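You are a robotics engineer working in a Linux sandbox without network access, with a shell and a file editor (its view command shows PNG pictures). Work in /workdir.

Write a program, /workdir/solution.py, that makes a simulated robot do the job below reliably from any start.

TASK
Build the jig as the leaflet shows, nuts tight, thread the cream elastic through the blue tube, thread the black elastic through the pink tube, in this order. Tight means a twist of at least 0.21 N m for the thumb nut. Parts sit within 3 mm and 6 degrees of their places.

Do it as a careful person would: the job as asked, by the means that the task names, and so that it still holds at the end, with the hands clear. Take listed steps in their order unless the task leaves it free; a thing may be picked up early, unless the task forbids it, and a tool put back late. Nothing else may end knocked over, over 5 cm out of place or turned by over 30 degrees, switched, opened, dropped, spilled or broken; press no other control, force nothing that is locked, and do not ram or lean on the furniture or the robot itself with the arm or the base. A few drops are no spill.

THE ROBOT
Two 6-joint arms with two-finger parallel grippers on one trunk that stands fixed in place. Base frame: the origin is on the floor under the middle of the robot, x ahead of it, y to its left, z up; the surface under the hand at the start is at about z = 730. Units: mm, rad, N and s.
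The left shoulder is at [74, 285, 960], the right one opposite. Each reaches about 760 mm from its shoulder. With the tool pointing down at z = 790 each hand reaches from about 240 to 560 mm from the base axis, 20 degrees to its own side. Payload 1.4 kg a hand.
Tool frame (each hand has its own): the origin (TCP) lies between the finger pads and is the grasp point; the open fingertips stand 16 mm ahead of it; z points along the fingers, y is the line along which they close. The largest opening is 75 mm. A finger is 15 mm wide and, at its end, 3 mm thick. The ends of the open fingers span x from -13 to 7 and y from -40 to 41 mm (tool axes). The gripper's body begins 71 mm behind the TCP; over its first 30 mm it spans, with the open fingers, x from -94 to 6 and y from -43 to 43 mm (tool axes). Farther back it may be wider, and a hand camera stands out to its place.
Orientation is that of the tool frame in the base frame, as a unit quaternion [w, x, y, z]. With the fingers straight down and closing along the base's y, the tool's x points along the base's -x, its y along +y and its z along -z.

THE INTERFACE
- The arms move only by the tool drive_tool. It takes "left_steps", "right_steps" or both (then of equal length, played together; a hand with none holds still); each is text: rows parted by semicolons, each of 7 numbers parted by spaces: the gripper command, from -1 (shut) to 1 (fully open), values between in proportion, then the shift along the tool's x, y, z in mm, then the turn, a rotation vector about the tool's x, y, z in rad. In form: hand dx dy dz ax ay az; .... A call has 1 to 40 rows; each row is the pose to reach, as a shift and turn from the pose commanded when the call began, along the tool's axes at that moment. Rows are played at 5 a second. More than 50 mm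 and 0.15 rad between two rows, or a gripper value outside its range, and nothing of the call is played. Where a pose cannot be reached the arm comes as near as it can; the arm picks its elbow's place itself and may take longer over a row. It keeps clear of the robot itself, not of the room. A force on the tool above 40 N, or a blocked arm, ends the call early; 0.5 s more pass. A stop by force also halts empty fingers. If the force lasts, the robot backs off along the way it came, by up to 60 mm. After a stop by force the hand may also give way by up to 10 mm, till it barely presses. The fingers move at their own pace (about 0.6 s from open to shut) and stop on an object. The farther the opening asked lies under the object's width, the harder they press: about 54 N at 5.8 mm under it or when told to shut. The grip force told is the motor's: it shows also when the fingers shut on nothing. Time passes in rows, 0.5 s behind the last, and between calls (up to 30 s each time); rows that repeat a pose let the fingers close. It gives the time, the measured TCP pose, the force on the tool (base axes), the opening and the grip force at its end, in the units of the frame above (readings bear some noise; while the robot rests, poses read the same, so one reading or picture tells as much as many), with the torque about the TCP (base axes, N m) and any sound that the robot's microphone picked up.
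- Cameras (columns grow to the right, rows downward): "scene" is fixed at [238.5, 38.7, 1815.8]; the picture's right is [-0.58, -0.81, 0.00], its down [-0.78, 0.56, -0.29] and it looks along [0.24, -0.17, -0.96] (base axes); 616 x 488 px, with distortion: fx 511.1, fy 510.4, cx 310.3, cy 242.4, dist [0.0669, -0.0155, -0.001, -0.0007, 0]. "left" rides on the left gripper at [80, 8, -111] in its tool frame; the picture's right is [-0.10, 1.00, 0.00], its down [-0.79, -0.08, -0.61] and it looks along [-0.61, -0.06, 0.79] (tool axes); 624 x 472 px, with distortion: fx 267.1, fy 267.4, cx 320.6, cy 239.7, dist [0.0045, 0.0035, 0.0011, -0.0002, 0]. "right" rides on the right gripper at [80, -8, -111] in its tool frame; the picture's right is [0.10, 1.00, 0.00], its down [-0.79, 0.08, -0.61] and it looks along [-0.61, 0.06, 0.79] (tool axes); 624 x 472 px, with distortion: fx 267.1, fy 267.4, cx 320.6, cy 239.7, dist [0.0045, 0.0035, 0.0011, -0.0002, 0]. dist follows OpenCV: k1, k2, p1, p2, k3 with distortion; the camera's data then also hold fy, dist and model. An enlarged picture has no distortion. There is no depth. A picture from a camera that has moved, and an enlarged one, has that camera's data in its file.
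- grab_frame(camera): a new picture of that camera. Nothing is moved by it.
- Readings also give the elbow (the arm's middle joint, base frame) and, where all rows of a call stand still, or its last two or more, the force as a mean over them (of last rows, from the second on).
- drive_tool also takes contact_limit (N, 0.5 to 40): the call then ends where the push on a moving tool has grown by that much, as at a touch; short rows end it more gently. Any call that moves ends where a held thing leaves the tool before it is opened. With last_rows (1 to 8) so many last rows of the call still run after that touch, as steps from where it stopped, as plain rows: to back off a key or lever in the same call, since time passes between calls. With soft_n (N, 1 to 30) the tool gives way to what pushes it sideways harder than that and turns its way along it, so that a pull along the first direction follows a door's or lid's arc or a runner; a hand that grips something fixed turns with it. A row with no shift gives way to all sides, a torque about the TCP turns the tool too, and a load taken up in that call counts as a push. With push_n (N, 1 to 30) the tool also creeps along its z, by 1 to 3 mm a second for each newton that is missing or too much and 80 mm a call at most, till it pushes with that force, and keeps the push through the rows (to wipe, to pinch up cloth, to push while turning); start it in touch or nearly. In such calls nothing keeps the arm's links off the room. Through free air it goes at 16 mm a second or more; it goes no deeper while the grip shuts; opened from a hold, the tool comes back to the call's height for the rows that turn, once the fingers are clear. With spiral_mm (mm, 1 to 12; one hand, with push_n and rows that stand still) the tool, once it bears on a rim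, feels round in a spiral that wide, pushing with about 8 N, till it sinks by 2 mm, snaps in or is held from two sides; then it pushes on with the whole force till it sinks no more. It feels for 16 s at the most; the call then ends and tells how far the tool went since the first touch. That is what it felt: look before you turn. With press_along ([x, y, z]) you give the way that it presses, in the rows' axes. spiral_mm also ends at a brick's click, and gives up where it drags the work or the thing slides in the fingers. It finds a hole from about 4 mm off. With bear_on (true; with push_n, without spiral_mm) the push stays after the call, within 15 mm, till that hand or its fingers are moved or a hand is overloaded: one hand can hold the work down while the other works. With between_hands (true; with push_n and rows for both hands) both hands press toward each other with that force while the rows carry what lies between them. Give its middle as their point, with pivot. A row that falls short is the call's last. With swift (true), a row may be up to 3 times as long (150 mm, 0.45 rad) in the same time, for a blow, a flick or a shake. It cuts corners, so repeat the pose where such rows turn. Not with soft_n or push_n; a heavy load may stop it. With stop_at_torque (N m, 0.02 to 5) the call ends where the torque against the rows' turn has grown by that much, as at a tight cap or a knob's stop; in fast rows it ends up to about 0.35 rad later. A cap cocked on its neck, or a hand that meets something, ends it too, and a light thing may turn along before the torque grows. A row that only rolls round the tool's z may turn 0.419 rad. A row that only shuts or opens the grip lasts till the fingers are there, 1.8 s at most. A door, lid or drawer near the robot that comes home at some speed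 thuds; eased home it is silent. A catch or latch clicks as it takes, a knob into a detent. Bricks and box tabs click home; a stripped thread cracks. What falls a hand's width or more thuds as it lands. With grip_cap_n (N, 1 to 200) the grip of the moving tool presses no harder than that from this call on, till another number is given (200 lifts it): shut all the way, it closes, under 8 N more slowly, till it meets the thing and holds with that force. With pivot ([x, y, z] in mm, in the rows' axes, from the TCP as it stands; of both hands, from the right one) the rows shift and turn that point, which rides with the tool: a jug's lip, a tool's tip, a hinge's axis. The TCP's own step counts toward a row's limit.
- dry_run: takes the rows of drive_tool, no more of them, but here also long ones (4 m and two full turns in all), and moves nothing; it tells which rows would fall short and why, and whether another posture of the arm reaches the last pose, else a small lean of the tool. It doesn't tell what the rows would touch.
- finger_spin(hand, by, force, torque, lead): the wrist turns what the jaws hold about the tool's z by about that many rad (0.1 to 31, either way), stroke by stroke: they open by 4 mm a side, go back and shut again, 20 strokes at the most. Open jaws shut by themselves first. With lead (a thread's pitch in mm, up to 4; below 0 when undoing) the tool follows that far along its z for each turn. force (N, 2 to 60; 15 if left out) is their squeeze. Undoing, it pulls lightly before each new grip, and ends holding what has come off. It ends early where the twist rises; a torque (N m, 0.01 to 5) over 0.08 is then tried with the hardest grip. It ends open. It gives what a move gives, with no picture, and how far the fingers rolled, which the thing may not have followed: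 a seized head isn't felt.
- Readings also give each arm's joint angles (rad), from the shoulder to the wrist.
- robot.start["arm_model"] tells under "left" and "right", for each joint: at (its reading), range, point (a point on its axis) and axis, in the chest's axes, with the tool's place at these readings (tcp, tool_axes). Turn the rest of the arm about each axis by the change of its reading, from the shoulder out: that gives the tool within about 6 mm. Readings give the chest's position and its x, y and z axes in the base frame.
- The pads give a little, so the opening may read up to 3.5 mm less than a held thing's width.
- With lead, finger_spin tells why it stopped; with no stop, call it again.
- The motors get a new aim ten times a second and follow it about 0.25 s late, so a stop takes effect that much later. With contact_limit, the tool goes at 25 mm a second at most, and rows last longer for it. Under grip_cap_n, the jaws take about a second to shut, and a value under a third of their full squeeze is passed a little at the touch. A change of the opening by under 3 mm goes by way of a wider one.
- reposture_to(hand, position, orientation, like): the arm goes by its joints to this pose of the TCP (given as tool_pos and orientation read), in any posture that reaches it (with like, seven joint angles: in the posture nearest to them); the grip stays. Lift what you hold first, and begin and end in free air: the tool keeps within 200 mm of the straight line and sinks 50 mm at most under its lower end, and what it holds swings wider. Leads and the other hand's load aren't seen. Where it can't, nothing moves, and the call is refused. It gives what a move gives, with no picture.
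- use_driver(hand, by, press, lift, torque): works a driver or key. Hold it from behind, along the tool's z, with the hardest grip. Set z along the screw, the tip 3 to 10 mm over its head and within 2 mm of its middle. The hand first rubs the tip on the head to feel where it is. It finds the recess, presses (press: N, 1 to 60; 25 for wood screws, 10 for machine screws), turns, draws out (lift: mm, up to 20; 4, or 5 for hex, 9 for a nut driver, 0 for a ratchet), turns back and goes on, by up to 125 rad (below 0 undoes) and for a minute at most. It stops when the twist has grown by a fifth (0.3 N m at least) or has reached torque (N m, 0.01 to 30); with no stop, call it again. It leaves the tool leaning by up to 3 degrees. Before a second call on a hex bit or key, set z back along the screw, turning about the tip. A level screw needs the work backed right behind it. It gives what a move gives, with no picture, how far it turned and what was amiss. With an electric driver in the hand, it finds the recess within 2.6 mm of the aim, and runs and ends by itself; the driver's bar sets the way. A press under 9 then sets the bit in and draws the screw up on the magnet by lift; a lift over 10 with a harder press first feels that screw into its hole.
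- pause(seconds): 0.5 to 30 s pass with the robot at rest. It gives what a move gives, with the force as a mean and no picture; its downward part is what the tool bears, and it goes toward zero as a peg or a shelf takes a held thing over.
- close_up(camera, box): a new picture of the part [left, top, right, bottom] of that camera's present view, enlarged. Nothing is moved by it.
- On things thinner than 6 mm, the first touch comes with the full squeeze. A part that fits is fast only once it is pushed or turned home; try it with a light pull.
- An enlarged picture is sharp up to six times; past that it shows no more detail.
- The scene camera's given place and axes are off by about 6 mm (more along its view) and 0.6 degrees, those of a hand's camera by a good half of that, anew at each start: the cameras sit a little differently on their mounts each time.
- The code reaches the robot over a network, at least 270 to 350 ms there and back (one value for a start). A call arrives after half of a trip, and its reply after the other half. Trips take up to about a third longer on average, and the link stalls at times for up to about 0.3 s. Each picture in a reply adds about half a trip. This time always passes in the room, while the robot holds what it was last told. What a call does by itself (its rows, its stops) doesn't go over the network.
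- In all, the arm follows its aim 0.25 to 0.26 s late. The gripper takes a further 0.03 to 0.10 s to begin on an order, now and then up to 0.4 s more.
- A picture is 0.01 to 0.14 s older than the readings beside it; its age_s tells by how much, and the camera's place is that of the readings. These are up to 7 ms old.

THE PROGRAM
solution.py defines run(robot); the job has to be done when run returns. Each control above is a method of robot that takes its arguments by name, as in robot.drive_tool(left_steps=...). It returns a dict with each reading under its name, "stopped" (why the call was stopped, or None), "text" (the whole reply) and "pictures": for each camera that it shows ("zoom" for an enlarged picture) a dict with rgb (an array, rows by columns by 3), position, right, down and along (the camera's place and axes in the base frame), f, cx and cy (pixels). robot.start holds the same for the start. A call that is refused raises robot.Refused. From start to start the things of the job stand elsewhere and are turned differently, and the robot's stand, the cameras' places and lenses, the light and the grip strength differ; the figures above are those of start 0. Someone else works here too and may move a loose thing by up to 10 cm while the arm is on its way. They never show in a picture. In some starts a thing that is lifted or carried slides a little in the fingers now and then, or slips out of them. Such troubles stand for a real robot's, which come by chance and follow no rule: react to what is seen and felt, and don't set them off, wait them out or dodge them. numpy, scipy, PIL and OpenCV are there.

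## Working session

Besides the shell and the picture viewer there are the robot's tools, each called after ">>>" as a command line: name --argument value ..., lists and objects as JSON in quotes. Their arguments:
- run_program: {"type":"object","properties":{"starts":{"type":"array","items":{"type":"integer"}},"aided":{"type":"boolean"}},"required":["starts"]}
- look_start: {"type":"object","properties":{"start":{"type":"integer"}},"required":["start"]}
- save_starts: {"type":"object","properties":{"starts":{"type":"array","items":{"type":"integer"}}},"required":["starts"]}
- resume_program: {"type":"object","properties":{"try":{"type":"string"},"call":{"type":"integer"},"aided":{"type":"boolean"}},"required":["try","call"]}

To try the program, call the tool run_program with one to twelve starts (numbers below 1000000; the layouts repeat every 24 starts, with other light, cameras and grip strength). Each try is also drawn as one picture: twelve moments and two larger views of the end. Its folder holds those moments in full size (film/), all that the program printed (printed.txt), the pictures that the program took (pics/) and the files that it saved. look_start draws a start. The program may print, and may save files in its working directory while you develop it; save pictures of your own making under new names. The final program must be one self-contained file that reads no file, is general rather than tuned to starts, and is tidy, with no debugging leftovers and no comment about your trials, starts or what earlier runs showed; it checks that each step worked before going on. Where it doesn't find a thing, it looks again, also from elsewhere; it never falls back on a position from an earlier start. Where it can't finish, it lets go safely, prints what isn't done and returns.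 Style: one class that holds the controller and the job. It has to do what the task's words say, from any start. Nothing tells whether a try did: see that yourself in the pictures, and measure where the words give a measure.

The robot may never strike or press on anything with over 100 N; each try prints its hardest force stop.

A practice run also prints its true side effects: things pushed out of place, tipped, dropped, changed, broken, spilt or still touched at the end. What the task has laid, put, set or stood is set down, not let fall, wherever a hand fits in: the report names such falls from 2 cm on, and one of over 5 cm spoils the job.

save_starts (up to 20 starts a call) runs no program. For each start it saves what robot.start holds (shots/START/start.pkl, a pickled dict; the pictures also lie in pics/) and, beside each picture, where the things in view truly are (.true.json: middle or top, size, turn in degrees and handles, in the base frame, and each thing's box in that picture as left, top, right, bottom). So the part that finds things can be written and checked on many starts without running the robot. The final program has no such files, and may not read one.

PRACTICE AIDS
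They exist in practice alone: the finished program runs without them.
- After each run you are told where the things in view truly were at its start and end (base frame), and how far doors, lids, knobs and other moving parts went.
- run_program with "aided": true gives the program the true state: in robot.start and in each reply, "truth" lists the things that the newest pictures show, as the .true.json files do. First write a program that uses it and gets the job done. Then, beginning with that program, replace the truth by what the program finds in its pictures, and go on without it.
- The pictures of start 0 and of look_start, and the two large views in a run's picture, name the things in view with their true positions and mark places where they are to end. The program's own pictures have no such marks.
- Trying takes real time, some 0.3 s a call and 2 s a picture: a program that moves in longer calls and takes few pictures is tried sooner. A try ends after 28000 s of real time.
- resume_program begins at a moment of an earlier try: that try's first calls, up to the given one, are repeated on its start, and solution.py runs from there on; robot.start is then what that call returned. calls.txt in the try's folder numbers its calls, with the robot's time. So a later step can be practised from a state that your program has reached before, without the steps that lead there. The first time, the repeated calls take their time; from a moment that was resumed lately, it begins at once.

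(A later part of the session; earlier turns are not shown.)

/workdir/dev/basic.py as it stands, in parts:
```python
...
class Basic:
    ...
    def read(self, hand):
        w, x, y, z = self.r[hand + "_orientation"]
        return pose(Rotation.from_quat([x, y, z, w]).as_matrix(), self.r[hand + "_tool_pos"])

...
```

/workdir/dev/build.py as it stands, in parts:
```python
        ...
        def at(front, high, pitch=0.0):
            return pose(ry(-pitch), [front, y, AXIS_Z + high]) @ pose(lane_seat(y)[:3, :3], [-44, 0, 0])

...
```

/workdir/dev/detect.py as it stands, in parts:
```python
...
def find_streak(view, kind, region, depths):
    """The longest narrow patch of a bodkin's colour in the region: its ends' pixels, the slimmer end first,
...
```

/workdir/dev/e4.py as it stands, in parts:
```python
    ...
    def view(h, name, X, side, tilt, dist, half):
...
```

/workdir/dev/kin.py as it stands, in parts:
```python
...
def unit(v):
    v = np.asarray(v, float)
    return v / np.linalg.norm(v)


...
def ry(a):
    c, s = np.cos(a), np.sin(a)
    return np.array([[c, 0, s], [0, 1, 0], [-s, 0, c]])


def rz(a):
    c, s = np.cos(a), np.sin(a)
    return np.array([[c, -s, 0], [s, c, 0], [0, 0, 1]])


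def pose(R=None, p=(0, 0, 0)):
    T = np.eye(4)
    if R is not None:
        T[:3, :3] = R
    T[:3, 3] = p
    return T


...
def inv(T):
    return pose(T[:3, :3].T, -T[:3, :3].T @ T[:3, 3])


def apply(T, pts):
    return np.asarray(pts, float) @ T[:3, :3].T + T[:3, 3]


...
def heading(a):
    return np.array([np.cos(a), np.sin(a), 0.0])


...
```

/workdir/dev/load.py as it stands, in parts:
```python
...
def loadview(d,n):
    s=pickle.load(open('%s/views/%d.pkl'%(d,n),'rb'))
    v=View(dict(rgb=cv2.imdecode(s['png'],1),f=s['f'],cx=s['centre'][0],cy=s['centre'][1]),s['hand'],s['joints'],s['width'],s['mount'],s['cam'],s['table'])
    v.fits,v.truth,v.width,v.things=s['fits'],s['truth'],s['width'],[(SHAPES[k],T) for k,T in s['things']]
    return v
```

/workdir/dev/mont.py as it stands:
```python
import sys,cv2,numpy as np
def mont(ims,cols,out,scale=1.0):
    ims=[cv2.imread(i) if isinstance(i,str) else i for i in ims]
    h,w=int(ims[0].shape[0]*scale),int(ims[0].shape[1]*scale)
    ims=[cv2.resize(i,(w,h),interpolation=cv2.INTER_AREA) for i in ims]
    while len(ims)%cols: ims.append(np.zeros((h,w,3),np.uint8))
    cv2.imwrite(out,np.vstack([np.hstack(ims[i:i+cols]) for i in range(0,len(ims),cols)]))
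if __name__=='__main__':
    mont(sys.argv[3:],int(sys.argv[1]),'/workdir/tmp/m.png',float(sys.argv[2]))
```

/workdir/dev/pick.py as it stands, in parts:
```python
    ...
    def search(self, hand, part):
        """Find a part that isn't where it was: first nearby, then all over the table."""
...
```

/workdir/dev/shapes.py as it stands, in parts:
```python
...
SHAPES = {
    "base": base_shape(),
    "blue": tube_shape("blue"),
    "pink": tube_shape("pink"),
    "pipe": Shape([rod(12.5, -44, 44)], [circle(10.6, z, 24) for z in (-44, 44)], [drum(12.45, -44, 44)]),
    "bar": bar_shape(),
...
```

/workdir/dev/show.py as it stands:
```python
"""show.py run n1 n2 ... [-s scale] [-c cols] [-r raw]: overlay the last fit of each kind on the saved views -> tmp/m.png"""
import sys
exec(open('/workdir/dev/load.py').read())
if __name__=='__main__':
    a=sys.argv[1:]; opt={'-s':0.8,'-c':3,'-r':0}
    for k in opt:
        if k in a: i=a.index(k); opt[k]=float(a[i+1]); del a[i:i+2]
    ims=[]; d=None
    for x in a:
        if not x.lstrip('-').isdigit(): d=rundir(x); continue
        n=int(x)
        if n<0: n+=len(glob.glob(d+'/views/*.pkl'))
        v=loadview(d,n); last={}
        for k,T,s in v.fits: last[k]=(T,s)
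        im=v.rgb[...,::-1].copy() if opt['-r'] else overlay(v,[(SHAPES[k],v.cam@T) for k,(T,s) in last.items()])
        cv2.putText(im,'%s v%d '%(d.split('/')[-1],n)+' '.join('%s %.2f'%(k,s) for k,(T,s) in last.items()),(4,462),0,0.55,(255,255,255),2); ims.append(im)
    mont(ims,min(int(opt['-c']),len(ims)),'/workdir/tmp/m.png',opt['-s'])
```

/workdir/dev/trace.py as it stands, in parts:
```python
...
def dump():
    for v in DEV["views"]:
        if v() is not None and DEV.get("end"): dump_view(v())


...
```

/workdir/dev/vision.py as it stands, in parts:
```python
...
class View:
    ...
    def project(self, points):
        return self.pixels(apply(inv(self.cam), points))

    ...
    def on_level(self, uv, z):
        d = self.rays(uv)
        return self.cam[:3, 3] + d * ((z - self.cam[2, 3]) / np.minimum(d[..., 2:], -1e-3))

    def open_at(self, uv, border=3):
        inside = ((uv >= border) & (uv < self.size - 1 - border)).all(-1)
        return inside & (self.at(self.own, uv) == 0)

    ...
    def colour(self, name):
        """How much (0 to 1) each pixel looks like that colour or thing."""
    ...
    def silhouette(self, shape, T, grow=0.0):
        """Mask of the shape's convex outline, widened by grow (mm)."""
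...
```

```bash
cd /workdir; sed -n 1240,1290p runs/031_start1/log.txt | cut -c1-220; python3 dev/show.py r031_start1 138 139 140 -r 1 -s 1
```

```text
1306.7 #542       map_table (v135,v136,v137)
1306.7 #542      spot_bodkin -> yellow@550,71
1306.7 #542      measure_bodkin left yellow@550,71
1306.7 #542       viewpoint left [549.7  71.1 735. ] 230 -3.27 0.70
1311.1 #543        travel left [501.8 73.8 843.9|z 0.64 -0.09 -0.77] off [0.5 2.7 1.9] 0.4deg F [ 0.3 -0.2  0.9] w 0.00 -> None cpu 0.2
1311.1 #544       look left v138 zoom 2.0 cpu 0.1
1311.1 #544       bodkin [552.4 69.3 732.3|z -0.00 -0.00 1.00] [-97.   -0.3] misfit 0.03 slimmer 2.15
1311.1 #544       viewpoint left [552.4  69.3 732.3] 230 -3.26 1.35
1315.7 #545        travel left [537.4 126.4 835.6|z 0.30 -0.26 -0.92] off [3.6 1.2 2.5] 0.8deg F [-3.2  0.   0. ] w 0.00 -> None cpu 0.2
1315.7 #546       look left v139 zoom 1.9 cpu 0.1
1315.7 #546       bodkin [552.9 68.8 731.7|z 0.00 0.00 1.00] [-97.3   0. ] misfit 0.14 slimmer -0.26
1315.7 #546      measure_bodkin -> v139
1315.7 #546      bodkin_grasp left yellow@553,69 v139 ((-63,0),(-66,1),(-60,1)) (-0.68) (0,-0.15,0.15)
1315.7 #546      bodkin_grasp left yellow@553,69 v139 list9 (0,-0.30,-0.60,-0.85) list14
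1315.7 #546      bodkin_grasp -> ([551.0 56.2 744.3|z -0.10 -0.75 -0.66],26.00)
1315.7 #546      pinch left yellow@553,69 ([551.0 56.2 744.3|z -0.10 -0.75 -0.66],26.00)
1325.0 #547       travel left [551.0 56.2 786.3|z -0.10 -0.75 -0.66] off [2.6 0.1 2.6] 0.6deg F [-3.3  0.5  0.4] w 25.90 -> None cpu 0.4
1325.0 #548       look left v140 zoom 2.5 cpu 0.1
1325.0 #548       pinch [-1.1 -3.6  0.1  0.   0.  -0.2] misfit 0.22
1325.0 #548       close_on left yellow@556,67 [554.4 54.7 744.3|z -0.10 -0.75 -0.66] [ 0.  0. 30.]
1329.8 #550        fingers left 0 -> 6.50
1331.4 #551        line left [554.4 54.7 774.3|z -0.10 -0.75 -0.66] off [-1.4  2.4 -8.5] 1.2deg F [-0.5 -1.3 -1.8] w 6.50 -> True
1331.4 #551       close_on -> True
1331.4 #551      pinch -> True
1331.4 #551      lay_handy left
1331.4 #551      !! lay_handy no free place for the black elastic's bodkin
1331.4 #551     !! take_bodkin no free place for the black elastic's bodkin
1331.4 #551    !! feed no free place for the black elastic's bodkin
1331.4 #551   !! thread no free place for the black elastic's bodkin
no free place for the black elastic's bodkin
1331.4 #551   free_hands
1333.3 #552    line left [552.9 57.1 805.8|z -0.11 -0.74 -0.66] off [-0.1  0.4 -1. ] 0.2deg F [ 0.5  0.7 -1.3] w 6.50 -> True
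1333.3 #552    put_down left
1333.3 #552     lay_handy left
1333.3 #552     !! lay_handy no free place for the black elastic's bodkin
1333.3 #552    !! put_down no free place for the black elastic's bodkin
no free place for the black elastic's bodkin
1333.3 #552   thread yellow 45.00
1333.3 #552    feed yellow 45.00
1333.3 #552     park right
1334.8 #553      travel right [294.1 -413.1 990.0|z 0.00 0.00 -1.00] off [-0.2  0.6 -1.5] 0.4deg F [-1.5  0.3 -2. ] w 25.80 -> None cpu 0.0
1334.8 #553     take_bodkin yellow -0.68
1334.8 #553      put_down left
1334.8 #553       lay_handy left
1334.8 #553       !! lay_handy no free place for the black elastic's bodkin
1334.8 #553      !! put_down no free place for the black elastic's bodkin
1334.8 #553     !! take_bodkin no free place for the black elastic's bodkin
1334.8 #553    !! feed no free place for the black elastic's bodkin
1334.8 #553   !! thread no free place for the black elastic's bodkin
no free place for the black elastic's bodkin
1334.8 #553   free_hands
```

View /workdir/tmp/m.png

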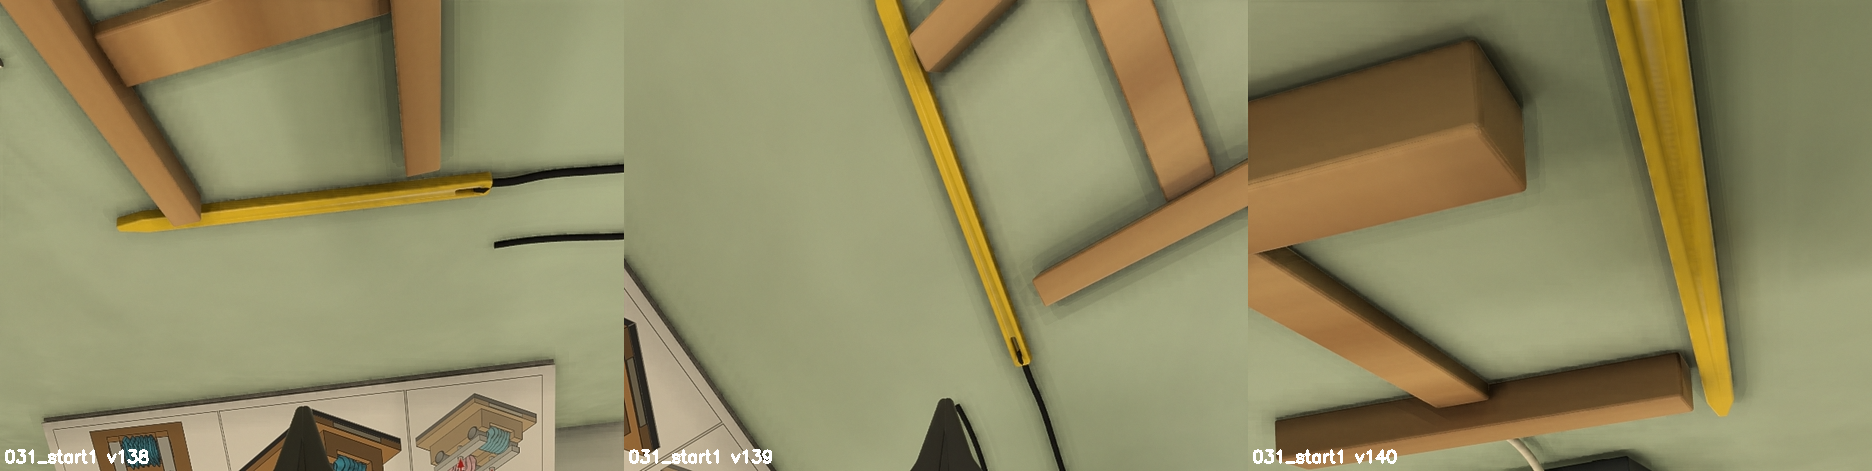

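```bash
cd /workdir; mkdir -p tmp; cat > tmp/tipcue.py <<'E'
exec(open('/workdir/dev/off.py').read())
import re
rows=[]
for d in sorted(glob.glob('/workdir/runs/02[7-9]_*')+glob.glob('/workdir/runs/03*_*')):
    if not os.path.exists(d+'/log.txt'): continue
    L=open(d+'/log.txt').read().split('\n')
    for i,l in enumerate(L):
        m=re.search(r' bodkin \[(\S+) (\S+) (\S+)\|.*?\] \[ *(\S+) +(\S+) *\] misfit (\S+) slimmer (\S+)',l)
        if m:
            v=re.search(r'look left v(\d+)',L[i-1])
            k=[re.search(r'measure_bodkin left (\w+)',x) for x in L[max(0,i-12):i]]; k=[x for x in k if x]
            if v and k and os.path.exists('%s/views/%s.pkl'%(d,v[1])): rows.append((d,int(v[1]),k[-1][1],[float(x) for x in m.groups()]))
pickle.dump(rows,open('/workdir/tmp/tiprows.pkl','wb'))
print(len(rows))
for d,n,k,x in rows: print(d.split('/')[-1],n,k,x[3],x[4],x[6])
E
python3 tmp/tipcue.py | awk '{printf "%s; ", $0} END {print ""}'; sed -n 1,80p dev/vision.py
```

```text
154; 027_start0 24 red -110.3 0.0 3.0; 027_start0 25 red -110.2 -0.2 6.84; 027_start0 27 red -99.6 -0.4 -0.55; 027_start0 28 red -99.6 -0.4 2.51; 027_start0 30 red -99.5 -0.8 3.7; 027_start0 31 red -99.4 -1.0 7.22; 027_start0 33 red -98.9 -1.5 -1.07; 027_start0 34 red -99.5 -0.6 2.48; 027_start0 36 red -99.3 -1.1 3.09; 027_start0 37 red -99.5 -0.8 6.66; 027_start0 39 red -99.2 -1.3 3.33; 027_start0 40 red -99.5 -0.9 6.83; 027_start0 42 red -99.1 -1.6 3.91; 027_start0 43 red -99.5 -1.0 7.44; 027_start0 48 yellow -82.1 -0.0 3.22; 027_start0 49 yellow -81.4 -0.8 6.67; 027_start1 22 red -85.2 0.0 -1.08; 027_start1 23 red -83.9 -1.4 2.01; 027_start1 25 red -83.9 -1.2 0.15; 027_start1 26 red -83.9 -1.2 3.56; 027_start1 28 red -83.3 -1.7 -0.27; 027_start1 29 red -83.9 -1.1 2.6; 027_start1 31 red -83.7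 -1.5 2.43; 027_start1 32 red -83.8 -1.6 5.6; 027_start1 34 red -83.0 -2.3 -0.04; 027_start1 35 red -83.7 -1.6 3.1; 027_start1 37 red -83.2 -2.0 3.19; 027_start1 38 red -83.9 -1.4 4.81; 027_start1 40 red -82.6 -2.7 -0.27; 027_start1 41 red -83.8 -1.4 3.05; 027_start1 46 yellow -97.4 0.1 3.3; 027_start1 47 yellow -98.1 0.9 8.14; 027_start2 24 red -105.4 -0.1 0.35; 027_start2 25 red -104.8 -0.5 3.26; 027_start2 31 yellow -80.6 1.8 3.53; 027_start2 32 yellow -85.7 6.9 6.79; 027_start3 24 red -97.6 0.0 3.36; 027_start3 25 red -97.0 -0.7 6.16; 027_start3 31 yellow -59.0 -0.4 2.34; 027_start3 32 yellow -58.9 -0.6 4.76; 027_start3 34 yellow -59.3 -0.5 2.73; 027_start3 35 yellow -58.8 -0.8 5.5; 027_start3 37 yellow -59.4 -0.4 2.69; 027_start3 38 yellow -58.9 -0.8 5.25; 027_start3 40 yellow -60.9 -0.7 2.41; 027_start3 41 yellow -60.6 -0.8 4.95; 027_start3 43 yellow -61.9 -0.7 1.87; 027_start3 44 yellow -61.7 -0.8 4.29; 027_start3 46 yellow -62.0 -0.6 1.96; 027_start3 47 yellow -61.7 -0.8 4.45; 027_start3 49 yellow -62.1 -0.7 2.32; 027_start3 50 yellow -61.9 -0.8 4.71; 027_start4 25 red -81.7 0.9 0.21; 027_start4 26 red -85.5 4.9 3.33; 027_start4 28 red -85.9 5.3 -0.61; 027_start4 29 red -85.7 5.1 3.13; 027_start4 31 red -86.3 5.5 0.2; 027_start4 32 red -85.8 5.0 3.84; 027_start4 34 red -86.1 5.4 -0.87; 027_start4 35 red -85.7 5.0 2.17; 027_start4 37 red -86.7 6.0 -0.73; 027_start4 38 red -85.7 4.9 3.17; 027_start4 40 red -86.1 5.4 -0.5; 027_start4 41 red -85.7 5.0 2.89; 027_start4 43 red -86.0 5.3 -0.75; 027_start4 44 red -85.8 5.1 2.53; 027_start4 49 yellow -89.4 -0.6 2.78; 027_start4 50 yellow -90.5 0.3 6.53; 027_start5 20 red -88.6 -0.2 -0.54; 027_start5 21 red -88.6 -0.3 2.84; 027_start5 27 yellow 90.9 -0.2 -5.95; 027_start5 28 yellow 91.1 0.0 -10.3; 028_start5 13 red -88.2 -0.5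 1.26; 028_start5 14 red -88.3 -0.4 5.33; 028_start5 28 yellow -88.0 -0.4 4.88; 028_start5 29 yellow -88.3 -0.2 6.0; 028_start5 31 yellow -88.3 -0.1 5.03; 028_start5 32 yellow -88.3 -0.1 5.79; 030_start11 110 red -88.8 -0.5 0.36; 030_start11 111 red -87.6 -1.4 3.35; 030_start11 137 yellow -97.1 0.1 1.52; 030_start11 138 yellow -96.7 -0.2 3.71; 030_start2 108 red -105.4 0.0 3.06; 030_start2 109 red -104.6 -0.8 6.14; 030_start2 123 yellow -78.6 2.1 1.62; 030_start2 124 yellow -85.9 7.4 4.74; 030_start3 120 red -98.1 0.2 2.56; 030_start3 121 red -97.3 -0.7 5.81; 030_start4 118 red -81.7 0.8 0.48; 030_start4 119 red -85.6 4.7 3.48; 030_start4 133 yellow -89.7 -0.7 2.34; 030_start4 134 yellow -90.5 -0.1 5.78; 030_start4 136 yellow -92.6 0.6 2.12; 030_start4 137 yellow -91.3 -0.4 5.37; 031_start0 120 red -109.6 -0.1 2.28; 031_start0 121 red -110.4 0.7 6.32; 031_start0 123 red -100.0 0.2 3.06; 031_start0 124 red -99.9 0.2 6.52; 031_start0 138 yellow -81.5 0.2 2.11; 031_start0 139 yellow -81.5 0.2 5.49; 031_start1 123 red -84.3 -0.0 2.22; 031_start1 124 red -84.2 -0.1 5.66; 031_start1 138 yellow -97.0 -0.3 2.15; 031_start1 139 yellow -97.3 0.0 -0.26; 031_start10 109 red -99.9 0.1 3.03; 031_start10 110 red -100.1 0.3 6.83; 031_start10 124 yellow -71.8 0.9 1.76; 031_start10 125 yellow -78.2 5.7 4.93; 031_start11 109 red -87.2 -0.1 0.0; 031_start11 110 red -87.8 0.3 2.7; 031_start11 124 yellow -96.6 0.1 1.76; 031_start11 125 yellow -96.7 0.2 4.11; 031_start3 128 red -97.5 0.1 2.57; 031_start3 129 red -96.9 -0.6 5.64; 031_start3 143 yellow -58.6 -0.8 2.12; 031_start3 144 yellow -59.1 -0.4 4.97; 031_start5 124 red -88.2 -0.2 2.95; 031_start5 125 red -88.2 -0.2 6.74; 031_start5 139 yellow -87.9 -0.4 4.85; 031_start5 140 yellow -88.3 -0.1 6.62; 031_start5 145 yellow -82.0 0.1 2.4; 031_start5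 146 yellow -81.8 -0.0 4.23; 031_start5 148 yellow -90.2 2.2 1.26; 031_start5 149 yellow -78.8 -5.8 3.52; 031_start5 151 yellow -79.6 -0.6 2.34; 031_start5 152 yellow -80.1 -0.2 4.29; 031_start5 154 yellow -80.4 0.1 2.27; 031_start5 155 yellow -80.0 -0.2 4.24; 031_start5 157 yellow -80.0 -0.2 2.36; 031_start5 158 yellow -80.1 -0.0 4.35; 031_start5 160 yellow -79.5 0.2 2.39; 031_start5 161 yellow -79.1 -0.1 4.31; 031_start5 163 yellow -77.3 0.2 2.52; 031_start5 164 yellow -77.0 -0.1 4.74; 031_start6 120 red -95.1 0.2 2.75; 031_start6 121 red -93.3 -1.4 3.36; 031_start6 123 red -93.9 -0.0 3.26; 031_start6 124 red -91.9 -1.6 1.58; 031_start6 138 yellow -89.2 -0.1 1.53; 031_start6 139 yellow -88.5 -0.6 -1.77; 031_start6 141 yellow -98.9 0.8 -1.65; 031_start6 142 yellow -100.0 1.7 -4.34; 031_start6 144 yellow -98.5 0.2 2.18; 031_start6 145 yellow -97.7 -0.4 5.97; 031_start7 111 red -101.6 0.1 2.76; 031_start7 112 red -101.7 0.2 5.83; 031_start7 126 yellow -106.6 -0.9 2.43; 031_start7 127 yellow -108.1 0.3 3.97; 031_start8 144 red -109.7 -0.5 0.69; 031_start8 145 red -110.8 0.4 4.14; 031_start8 159 yellow -108.8 -0.8 2.39; 031_start8 160 yellow -110.0 0.2 4.49; 031_start8 162 yellow -94.5 2.2 2.59; 031_start8 163 yellow -101.7 8.0 6.77; 


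# ---------------------------------------------------------------- pictures and model fitting

def ramp(x, lo, hi):
    return np.clip((x - lo) / (hi - lo), 0, 1)


def twist(d):
    return pose(rot(d[3:]), d[:3])


def untwist(T):
    return np.r_[T[:3, 3], rotvec(T[:3, :3])]


def camera_pose(picture):
    u, _, vt = np.linalg.svd(np.array([picture["right"], picture["down"], picture["along"]]).T)
    return pose(u @ vt, picture["position"])


class View:
    """One undistorted picture of a hand camera. cam is the camera's pose in the base frame."""

    def __init__(self, picture, hand, joints, opening, mount, cam, table=None):
        self.rgb, self.f = picture["rgb"], picture["f"]
        self.centre = np.array([picture["cx"], picture["cy"]])
        self.size = np.array(self.rgb.shape[1::-1])
        self.hand, self.joints, self.cam, self.mount = hand, joints, cam, mount
        self.soft = float(np.clip(self.f / 900, 0.6, 1.3))
        self.log = np.log(cv2.GaussianBlur(self.rgb.astype(np.float32), (0, 0), self.soft) + 10)
        self.own = np.zeros(self.rgb.shape[:2], np.uint8)
        for hull in gripper_hulls(opening):
            uv = np.clip(self.pixels(apply(inv(mount), hull)), -2e4, 2e4)
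            cv2.fillConvexPoly(self.own, cv2.convexHull(uv.astype(np.int32)), 1)
        self.own = cv2.dilate(self.own, np.ones((2 * int(self.f / 150) + 3,) * 2, np.uint8))
        self.table = self.table_tint() if table is None else table
        self.maps = {}

    @property
    def tool(self):
        return self.cam @ inv(self.mount)

    def pixels(self, in_camera):
        return self.centre + self.f * in_camera[..., :2] / np.maximum(in_camera[..., 2:], 1.0)

    def project(self, points):
        return self.pixels(apply(inv(self.cam), points))

    def rays(self, uv):
        d = (np.asarray(uv, float) - self.centre) / self.f
        return np.concatenate([d, np.ones_like(d[..., :1])], -1) @ self.cam[:3, :3].T

    def on_level(self, uv, z):
        d = self.rays(uv)
        return self.cam[:3, 3] + d * ((z - self.cam[2, 3]) / np.minimum(d[..., 2:], -1e-3))

    def open_at(self, uv, border=3):
        inside = ((uv >= border) & (uv < self.size - 1 - border)).all(-1)
        return inside & (self.at(self.own, uv) == 0)

    def at(self, image, uv):
        ij = np.clip(np.rint(uv), 0, self.size - 1).astype(int)
        return image[ij[..., 1], ij[..., 0]]

    def table_tint(self):
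        """The table top's colour, as log ratios of red and blue to green."""
        uv = np.argwhere(self.own == 0)[::17, ::-1]
        spot = self.on_level(uv, TABLE)
        middle = (np.abs(spot[:, :2] - [460, -200]) < [190, 420]).all(1)
        tint = self.at(self.log[..., [0, 2]] - self.log[..., 1:2], uv[middle] if middle.sum() > 200 else uv)
        usual = np.median(tint, 0)
        for width in (0.15, 0.06):
            usual = np.median(tint[np.abs(tint - usual).max(1) < width], 0)
        return usual

    def contrast(self):
        """Each pixel's red and blue tint and its darkness, as log ratios to the bare table around it."""
        if "contrast" not in self.maps:
            green = self.log[..., 1]
```

```bash
cd /workdir; cat > tmp/tipcue2.py <<'E'
exec(open('/workdir/dev/off.py').read())
rows=pickle.load(open('/workdir/tmp/tiprows.pkl','rb'))
def ridge_along(view, points):
    uv = view.project(points)
    profile, seen = view.at(view.log, uv), view.open_at(uv)
    ridge = ((profile[7:-7] - profile[:-14]) * (profile[7:-7] - profile[14:])).sum(1)
    return np.sqrt(np.max(ridge * seen[:-14] * seen[14:], initial=0))
def cues(view,kind,T,pix):
    out=[]
    own=(view.colour(kind)>0.5)
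    for s in (1,-1):
        end=min(pix,key=lambda p:np.linalg.norm(p-view.project(apply(T,[75*s,0,0]))))
        p=view.on_level(end,apply(T,[75*s,0,0])[2]); E=pose(T[:3,:3]@rz(0 if s>0 else np.pi),p)
        vis=view.open_at(view.project(apply(E,[[0,0,0],[8,0,0]]))).all() and abs(apply(inv(T),p)[0]-75*s)<8
        tail=np.median([ridge_along(view,apply(E,[r*heading(a) for a in np.arange(-1.5,1.5,0.5/r)])) for r in (8,11,14)])
        g=np.array([(x,y,0) for x in np.arange(-5,0,0.5) for y in np.arange(-9,9,0.25)])
        g2=np.array([(x,y,0) for x in np.arange(-30,-20,1) for y in np.arange(-9,9,0.25)])
        w=view.at(own,view.project(apply(E,g))).mean()*18; w2=view.at(own,view.project(apply(E,g2))).mean()*18
        out.append((vis,tail,w,w2))
    return out
res=[]
for d,n,k,x in rows[40:]:
    v=loadview(d,n); yaw=x[3] if x[3]<0 else x[3]-180
    T=pose(rz(np.radians(yaw))@ry(-np.radians(x[4])*(1 if x[3]<0 else -1)),x[:3])
    depths=apply(inv(v.cam)@T,[[75,0,0],[-75,0,0]])[:,2]
    st=find_streak(v,k,v.silhouette(SHAPES[k],T,30),np.maximum(depths,80))
    if st is None: print(d,n,'none'); continue
    c=cues(v,k,T,st[0]); steep=np.arcsin(unit(v.cam[:3,3]-T[:3,3])[2])
    res.append((d.split('/')[-1],n,k,steep,c))
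pickle.dump(res,open('/workdir/tmp/tipres.pkl','wb'))
for d,n,k,steep,c in res:
    print(d[1:].replace('_start','s'),n,k[0],'%.1f'%steep,*['%d %.2f %.1f|'%(e[0],e[1],e[2]) for e in c],end='   ')
E
python3 tmp/tipcue2.py | fold -w 4000
```

```text
27s3 34 y 0.7 1 0.02 7.5| 1 2.82 8.7|   27s3 35 y 1.1 1 0.01 4.7| 1 2.59 7.2|   27s3 37 y 0.7 1 0.02 7.8| 1 2.71 8.6|   27s3 38 y 1.1 1 0.01 4.8| 1 2.52 7.0|   27s3 40 y 0.7 1 0.02 7.7| 1 2.55 9.1|   27s3 41 y 1.1 1 0.02 4.7| 1 2.68 7.1|   27s3 43 y 0.7 1 0.02 8.1| 1 2.69 8.4|   27s3 44 y 1.1 1 0.02 4.8| 1 2.72 7.0|   27s3 46 y 0.7 1 0.02 7.8| 1 2.75 8.4|   27s3 47 y 1.1 1 0.01 4.8| 1 2.64 7.1|   27s3 49 y 0.7 1 0.02 8.0| 1 2.68 8.7|   27s3 50 y 1.1 1 0.02 4.8| 1 2.65 7.2|   27s4 25 r 0.8 1 0.02 6.5| 1 1.16 6.2|   27s4 26 r 1.5 1 0.03 3.8| 1 0.68 4.3|   27s4 28 r 0.8 1 0.04 6.2| 1 1.06 5.8|   27s4 29 r 1.5 1 0.03 3.8| 1 0.75 4.5|   27s4 31 r 0.8 1 0.03 6.3| 1 1.06 6.4|   27s4 32 r 1.5 1 0.04 3.7| 1 0.73 4.3|   27s4 34 r 0.8 1 0.03 6.2| 1 0.96 6.5|   27s4 35 r 1.4 1 0.03 3.8| 1 0.70 4.3|   27s4 37 r 0.8 1 0.02 6.3| 1 0.95 6.5|   27s4 38 r 1.5 1 0.03 3.8| 1 0.73 4.4|   27s4 40 r 0.8 1 0.02 6.1| 1 0.95 6.0|   27s4 41 r 1.4 1 0.03 3.8| 1 0.77 4.5|   27s4 43 r 0.8 1 0.02 6.3| 1 1.02 6.0|   27s4 44 r 1.4 1 0.03 3.6| 1 0.73 4.3|   27s4 49 y 0.7 1 0.02 7.9| 1 2.43 9.5|   27s4 50 y 1.2 1 0.02 4.8| 1 2.42 6.7|   27s5 20 r 0.6 1 0.44 7.3| 1 1.11 7.0|   27s5 21 r 1.2 1 1.02 4.1| 1 0.72 5.1|   27s5 27 y 0.8 1 0.03 3.6| 1 2.93 8.2|   27s5 28 y 1.4 1 0.03 3.8| 1 2.36 6.0|   28s5 13 r 0.7 1 0.49 7.2| 1 1.03 7.0|   28s5 14 r 1.2 1 1.00 4.2| 1 0.74 5.0|   28s5 28 y 0.7 1 0.02 1.9| 1 2.58 8.9|   28s5 29 y 1.1 0 0.00 6.0| 1 2.52 6.7|   28s5 31 y 0.7 1 0.06 1.7| 1 2.53 9.3|   28s5 32 y 1.1 0 0.00 6.4| 1 0.03 8.1|   30s11 110 r 0.6 1 0.03 7.7| 1 0.57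 6.6|   30s11 111 r 1.2 1 0.02 4.2| 1 0.72 4.5|   30s11 137 y 0.7 1 0.03 7.8| 1 2.65 8.4|   30s11 138 y 1.1 0 0.01 4.7| 1 2.34 7.1|   30s2 108 r 0.8 1 0.02 6.4| 1 1.17 7.0|   30s2 109 r 1.2 1 0.02 4.3| 1 0.87 5.5|   30s2 123 y 0.6 1 0.02 8.6| 1 3.06 8.3|   30s2 124 y 1.2 1 0.05 5.0| 1 2.65 5.7|   30s3 120 r 0.8 1 0.03 6.4| 1 1.14 6.3|   30s3 121 r 1.2 1 0.02 4.0| 1 0.83 5.1|   30s4 118 r 0.8 1 0.04 6.7| 1 1.14 6.4|   30s4 119 r 1.5 1 0.03 3.9| 1 0.71 4.5|   30s4 133 y 0.7 1 0.02 7.8| 1 2.53 9.8|   30s4 134 y 1.2 1 0.02 4.7| 1 2.51 6.5|   30s4 136 y 0.6 1 0.02 7.9| 1 2.50 9.6|   30s4 137 y 1.2 1 0.03 4.8| 1 2.52 6.1|   31s0 120 r 0.8 1 0.02 5.5| 1 0.91 6.6|   31s0 121 r 1.5 1 0.02 3.7| 1 0.72 4.5|   31s0 123 r 0.8 1 0.03 5.9| 1 1.22 6.2|   31s0 124 r 1.2 1 0.02 4.1| 1 0.84 4.8|   31s0 138 y 0.7 1 0.02 7.8| 1 2.67 8.4|   31s0 139 y 1.2 1 0.02 4.7| 1 2.44 5.8|   31s1 123 r 0.7 1 0.04 7.2| 1 1.08 7.0|   31s1 124 r 1.2 1 0.02 4.3| 1 0.79 5.3|   31s1 138 y 0.7 1 0.02 7.7| 1 2.37 9.2|   31s1 139 y 1.1 0 0.00 9.8| 1 2.52 6.9|   31s10 109 r 0.8 1 0.03 6.0| 1 1.18 6.8|   31s10 110 r 1.5 1 0.02 3.7| 1 0.75 4.4|   31s10 124 y 0.7 1 0.02 8.2| 1 3.00 8.5|   31s10 125 y 1.2 1 0.03 4.8| 1 2.53 5.7|   31s11 109 r 0.6 1 0.02 7.7| 1 0.57 6.2|   31s11 110 r 1.2 1 0.03 4.5| 1 0.72 4.9|   31s11 124 y 0.7 1 0.01 7.8| 1 2.59 8.7|   31s11 125 y 1.1 0 0.00 4.5| 1 2.42 7.2|   31s3 128 r 0.8 1 0.02 6.2| 1 1.10 6.4|   31s3 129 r 1.2 1 0.02 4.3| 1 0.79 5.3|   31s3 143 y 0.7 1 0.03 7.4| 1 2.74 8.8|   31s3 144 y 1.1 0 0.00 4.5| 1 2.53 6.8|   31s5 124 r 0.8 1 0.53 6.2| 1 1.21 6.7|   31s5 125 r 1.2 1 0.95 4.3| 1 0.69 5.1|   31s5 139 y 0.7 1 0.02 1.9| 1 2.65 9.2|   31s5 140 y 1.1 0 0.00 5.4| 1 2.59 8.1|   31s5 145 y 0.7 1 0.01 7.7| 1 1.81 9.8|   31s5 146 y 1.1 1 0.01 4.9| 1 2.19 8.4|   31s5 148 y 0.6 1 0.01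 8.1| 1 2.83 7.9|   31s5 149 y 1.1 1 0.02 4.7| 1 2.53 8.2|   31s5 151 y 0.6 1 0.01 7.8| 1 2.78 9.5|   31s5 152 y 1.1 1 0.02 4.8| 1 2.59 8.3|   31s5 154 y 0.6 1 0.02 7.9| 1 2.71 9.4|   31s5 155 y 1.1 1 0.01 4.8| 1 2.62 6.8|   31s5 157 y 0.7 1 0.02 7.6| 1 2.66 9.5|   31s5 158 y 1.1 1 0.02 4.8| 1 2.71 8.1|   31s5 160 y 0.7 1 0.02 7.8| 1 2.75 10.1|   31s5 161 y 1.1 1 0.02 5.0| 1 2.74 7.8|   31s5 163 y 0.6 1 0.02 7.6| 1 2.88 9.1|   31s5 164 y 1.1 1 0.01 4.9| 1 2.66 6.4|   31s6 120 r 0.7 1 0.21 6.2| 1 0.65 7.6|   31s6 121 r 1.2 0 0.00 8.3| 1 0.77 5.3|   31s6 123 r 0.7 1 0.24 6.9| 1 0.74 7.7|   31s6 124 r 1.2 0 0.00 9.0| 1 0.88 5.4|   31s6 13
8 y 0.7 1 0.02 8.2| 1 2.80 8.7|   31s6 139 y 1.2 0 0.00 10.5| 1 2.47 6.3|   31s6 141 y 0.7 1 2.64 10.4| 1 0.02 7.9|   31s6 142 y 1.2 1 2.53 6.3| 1 0.02 4.9|   31s6 144 y 0.7 1 0.02 8.1| 1 1.21 9.9|   31s6 145 y 1.2 1 0.02 4.6| 1 2.23 7.1|   31s7 111 r 0.8 1 0.02 6.2| 1 1.28 6.1|   31s7 112 r 1.2 1 0.02 4.3| 1 0.80 5.0|   31s7 126 y 0.7 1 0.02 7.5| 1 2.57 9.2|   31s7 127 y 1.1 0 0.00 6.1| 1 2.55 7.2|   31s8 144 r 0.7 1 0.03 6.8| 1 1.13 7.5|   31s8 145 r 1.2 1 0.02 4.5| 1 0.78 5.6|   31s8 159 y 0.7 1 0.02 7.8| 1 2.60 9.7|   31s8 160 y 1.2 0 0.00 4.6| 1 2.50 7.1|   31s8 162 y 0.7 1 0.57 7.5| 1 3.13 8.7|   31s8 163 y 1.2 1 0.03 4.8| 0 0.00 7.9|   
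```

```bash
cd /workdir; grep -n "thread yellow" runs/031_start5/log.txt | head -3; awk '/thread yellow/{f=1} f' runs/031_start5/log.txt | grep -v "look left\|viewpoint\|travel\|map_table\|base_in\|lane_view\|look right" | cut -c1-190 | sed -n 1,110p
```

```text
1185:1233.6 #491   thread yellow 45.00
1266:1300.0 #523   thread yellow 45.00
1302:1327.5 #535   thread yellow 45.00
1233.6 #491   thread yellow 45.00
1233.6 #491    feed yellow 45.00
1233.6 #491     park right
1237.3 #492     take_bodkin yellow -0.68
1237.3 #492      spot_bodkin left yellow
1237.3 #492       scan left 0.00 0.00
1245.4 #498       scan -> (v136,v137,v138)
1245.4 #498      spot_bodkin -> yellow@493,31
1245.4 #498      measure_bodkin left yellow@493,31
1249.7 #500       bodkin [496.2 23.1 730.8|z 0.00 -0.01 1.00] [-87.9  -0.4] misfit 0.05 slimmer 4.85
1254.2 #502       bodkin [497.5 23.5 730.4|z 0.00 -0.00 1.00] [-88.3  -0.1] misfit 0.12 slimmer 6.62
1254.2 #502      measure_bodkin -> v140
1254.2 #502      bodkin_grasp left yellow@497,23 v140 ((-63,0),(-66,1),(-60,1)) (-0.68) (0,-0.15,0.15)
1254.2 #502      bodkin_grasp -> ([494.6 90.8 745.3|z 0.02 -0.63 -0.78],26.00)
1254.2 #502      pinch left yellow@497,23 ([494.6 90.8 745.3|z 0.02 -0.63 -0.78],26.00)
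1261.7 #504       pinch [-5.3  1.6 -0.1  0.  -0.   0.2] misfit 0.60
1261.7 #504       close_on left yellow@498,29 [495.9 96.1 745.3|z 0.02 -0.63 -0.78] [ 0.  0. 30.]
1266.2 #506        fingers left 0 -> 6.40
1267.8 #507        line left [495.9 96.1 775.3|z 0.02 -0.63 -0.78] off [ 2.   0.8 -1.1] 0.1deg F [ 0.5 -0.3 -0.8] w 6.40 -> True
1267.8 #507       close_on -> True
1267.8 #507      pinch -> True
1267.8 #507     take_bodkin -> yellow@498,29
1267.8 #507     aim_bodkin yellow@498,29 45.00
1270.0 #508      watch_bodkin yellow@498,29 45.00 [-151.6 -1.4 6.0|z 0.00 0.02 1.00] list5 (1.30,0.55) 1
 [-166.6   -1.3    6.1]] 1.30
 [-166.6   -1.3    6.1]] 0.55
1276.9 #512       watch [-72.7   1.9  -5.9] [ 0.7 -3.2] was [-76.6  -1.8   5.9] misfit 0.21
1276.9 #512      watch_bodkin -> [-147.6 1.0 -1.7|z 0.06 0.02 1.00]
1280.0 #513      line left [414.6 -20.4 805.2|z 0.16 -0.65 -0.74] off [0.4 1.7 2.2] 0.7deg F [0.3 1.  2. ] w 6.40 -> True
1281.4 #514      settle left [414.6 -20.4 805.2|z 0.16 -0.65 -0.74] off [-1.6  2.1  0.9] 0.2deg F [-0.2  1.1  0.9] w 6.40 -> 1.22
1281.4 #514      watch_bodkin yellow@498,29 45.00 [-132.5 -1.0 0.6|z 0.00 -0.00 1.00] list5 (None) 1
 [-147.5   -1.     0.7]] None
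1281.4 #515       watch [-57.4  -0.6   2.1] [-0.1 -0.7] was [-57.5  -1.1   0.3] misfit 0.04
1281.4 #515      watch_bodkin -> [-132.4 -0.5 2.9|z 0.01 -0.00 1.00]
1289.1 #517     pushed [-116.8 -1.8 -10.9|z 0.03 0.02 1.00] short 11.68 [-2.4  2.7  0.7]
1290.8 #518     line left [409.6 -3.4 800.8|z 0.17 -0.65 -0.74] off [ 0.9 -3.5  0.9] 1.0deg F [ 2.  -1.7 -0.2] w 6.40 -> True
1290.8 #518    !! feed the black elastic's bodkin didn't go into the pipe
1290.8 #518   !! thread the black elastic's bodkin didn't go into the pipe
the black elastic's bodkin didn't go into the pipe
1290.8 #518   free_hands
1292.4 #519    line left [410.5 -6.9 841.7|z 0.17 -0.66 -0.73] off [ 6.7 -4.   7. ] 2.0deg F [-0.3 -0.3 -0.9] w 6.40 -> True
1292.4 #519    put_down left
1292.4 #519     lay_handy left
1297.1 #521      let_go left 24 [ 0.  0. 50.]
1298.5 #522       fingers left 24 -> 24.30
1300.0 #523       line left [504.6 90.4 797.3|z 0.11 -0.67 -0.74] off [ 7.2 -2.   2.7] 1.6deg F [-0.1  0.1 -0.5] w 24.30 -> True
1300.0 #523   thread yellow 45.00
1300.0 #523    feed yellow 45.00
1300.0 #523     park right
1301.7 #524     take_bodkin yellow -0.68
1301.7 #524      measure_bodkin left yellow@519,19
1306.0 #526       bodkin [512.7 17.8 733.0|z -0.00 0.00 1.00] [-82.    0.1] misfit 0.00 slimmer 2.40
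1310.5 #528       bodkin [514.3 18.2 732.2|z -0.00 -0.00 1.00] [-81.8  -0. ] misfit 0.28 slimmer 4.23
1310.5 #528      measure_bodkin -> v146
1310.5 #528      bodkin_grasp left yellow@514,18 v146 ((-63,0),(-66,1),(-60,1)) (-0.68) (0,-0.15,0.15)
1310.5 #528      bodkin_grasp -> ([504.6 85.1 745.3|z 0.09 -0.62 -0.78],26.00)
1310.5 #528      pinch left yellow@514,18 ([504.6 85.1 745.3|z 0.09 -0.62 -0.78],26.00)
1317.5 #530       pinch [-5.5  1.8 -0.1  0.  -0.   0.2] misfit 0.60
1317.5 #530       close_on left yellow@515,24 [505.4 90.8 745.3|z 0.09 -0.62 -0.78] [ 0.  0. 30.]
1322.4 #532        fingers left 0 -> 6.70
1324.0 #533        line left [505.4 90.8 775.3|z 0.09 -0.62 -0.78] off [ 2.1 -0.9  0.1] 0.4deg F [ 0.7  0.1 -1.5] w 6.70 -> True
1324.0 #533       close_on -> True
1324.0 #533      pinch -> True
1324.0 #533     take_bodkin -> yellow@515,24
1324.0 #533     aim_bodkin yellow@515,24 45.00
1325.9 #534         TEXT drive_tool stopped in row 5 (left hand): the held thing left the tool; the commanded pose is now the measured one
1325.9 #534     !! aim_bodkin the black elastic's bodkin slipped out of the fingers
1325.9 #534    !! feed the black elastic's bodkin slipped out of the fingers
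1325.9 #534   !! thread the black elastic's bodkin slipped out of the fingers
the black elastic's bodkin slipped out of the fingers
1325.9 #534   free_hands
1327.5 #535    line left [453.9 28.3 848.4|z 0.12 -0.61 -0.78] off [ 0.7  2.4 -4.4] 1.2deg F [ 0.4  0.1 -1.3] w 0.00 -> True
1327.5 #535   thread yellow 45.00
1327.5 #535    feed yellow 45.00
1327.5 #535     park right
1328.7 #536     take_bodkin yellow -0.68
1328.7 #536      measure_bodkin left yellow@467,-39
1333.4 #538       bodkin [485.2 -7.6 746.0|z -0.00 0.04 1.00] [-90.2   2.2] misfit 0.07 slimmer 1.26
1337.7 #540       bodkin [495.3 -9.7 739.9|z 0.02 -0.10 0.99] [-78.8  -5.8] misfit 0.35 slimmer 3.52
1337.7 #540      measure_bodkin -> v149
1337.7 #540      bodkin_grasp left yellow@495,-10 v149 ((-63,0),(-66,1),(-60,1)) (-0.68) (0,-0.15,0.15)
1337.7 #540      bodkin_grasp left yellow@495,-10 v149 list9 (0,-0.30,-0.60,-0.85) list14
1337.7 #540      bodkin_grasp -> ([491.1 11.3 751.0|z 0.09 -0.47 -0.88],26.00)
1337.7 #540      pinch left yellow@495,-10 ([491.1 11.3 751.0|z 0.09 -0.47 -0.88],26.00)
1346.5 #542       pinch [-2.3 -0.2  0.  -0.  -0.  -0.7] misfit 0.34
1346.5 #542       close_on left yellow@495,-8 [490.7 13.5 751.0|z 0.09 -0.47 -0.88] [ 0.  0. 30.]
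1352.8 #545        fingers left 0 -> 6.70
1354.4 #546        line left [490.7 13.5 781.0|z 0.09 -0.47 -0.88] off [-1.7 -1.1 -2.6] 0.3deg F [-0.5  0.4 -0.3] w 6.70 -> True
1354.4 #546       close_on -> True
1354.4 #546      pinch -> True
1354.4 #546      lay_handy left
1358.3 #548       let_go left 24 [ 0.  0. 50.]
1360.2 #549        fingers left 24 -> 23.70
1361.6 #550        line left [511.5 23.4 792.0|z 0.09 -0.55 -0.83] off [ 1.7 -2.2 -0.8] 0.6deg F [0.6 0.9 0.2] w 23.70 -> True
1361.6 #550      measure_bodkin left yellow@516,-1
1365.8 #552       bodkin [514.2 -2.0 733.3|z 0.01 -0.01 1.00] [-79.6  -0.6] misfit 0.01 slimmer 2.34
1370.2 #554       bodkin [516.5 -1.1 732.2|z 0.01 -0.00 1.00] [-80.1  -0.2] misfit 0.34 slimmer 4.29
1370.2 #554      measure_bodkin -> v152
1370.2 #554      bodkin_grasp left yellow@516,-1 v152 ((-63,0),(-66,1),(-60,1)) (-0.68) (0,-0.15,0.15)
1370.2 #554      bodkin_grasp left yellow@516,-1 v152 list9 (0,-0.30,-0.60,-0.85) list14
1370.2 #554      bodkin_grasp -> ([513.3 16.8 745.9|z 0.05 -0.29 -0.96],26.00)
1370.2 #554      pinch left yellow@516,-1 ([513.3 16.8 745.9|z 0.05 -0.29 -0.96],26.00)
1379.2 #556       pinch [-0.5 -0.9 -0.   0.   0.  -0.4] misfit 0.10
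1379.2 #556       close_on left yellow@515,-1 [512.4 17.2 745.9|z 0.05 -0.29 -0.96] [ 0.  0. 30.]
1385.4 #559        fingers left 0 -> 0.00
1386.8 #560        fingers left 26.00 -> 26.00
1388.7 #561        line left [512.4 17.2 800.9|z 0.05 -0.29 -0.96] off [ 1.3  1.  -0.2] 0.2deg F [0.6 0.1 0.2] w 26.00 -> True
1388.7 #561       close_on -> False
1388.7 #561      pinch -> False
1388.7 #561      measure_bodkin left yellow@515,-1
```

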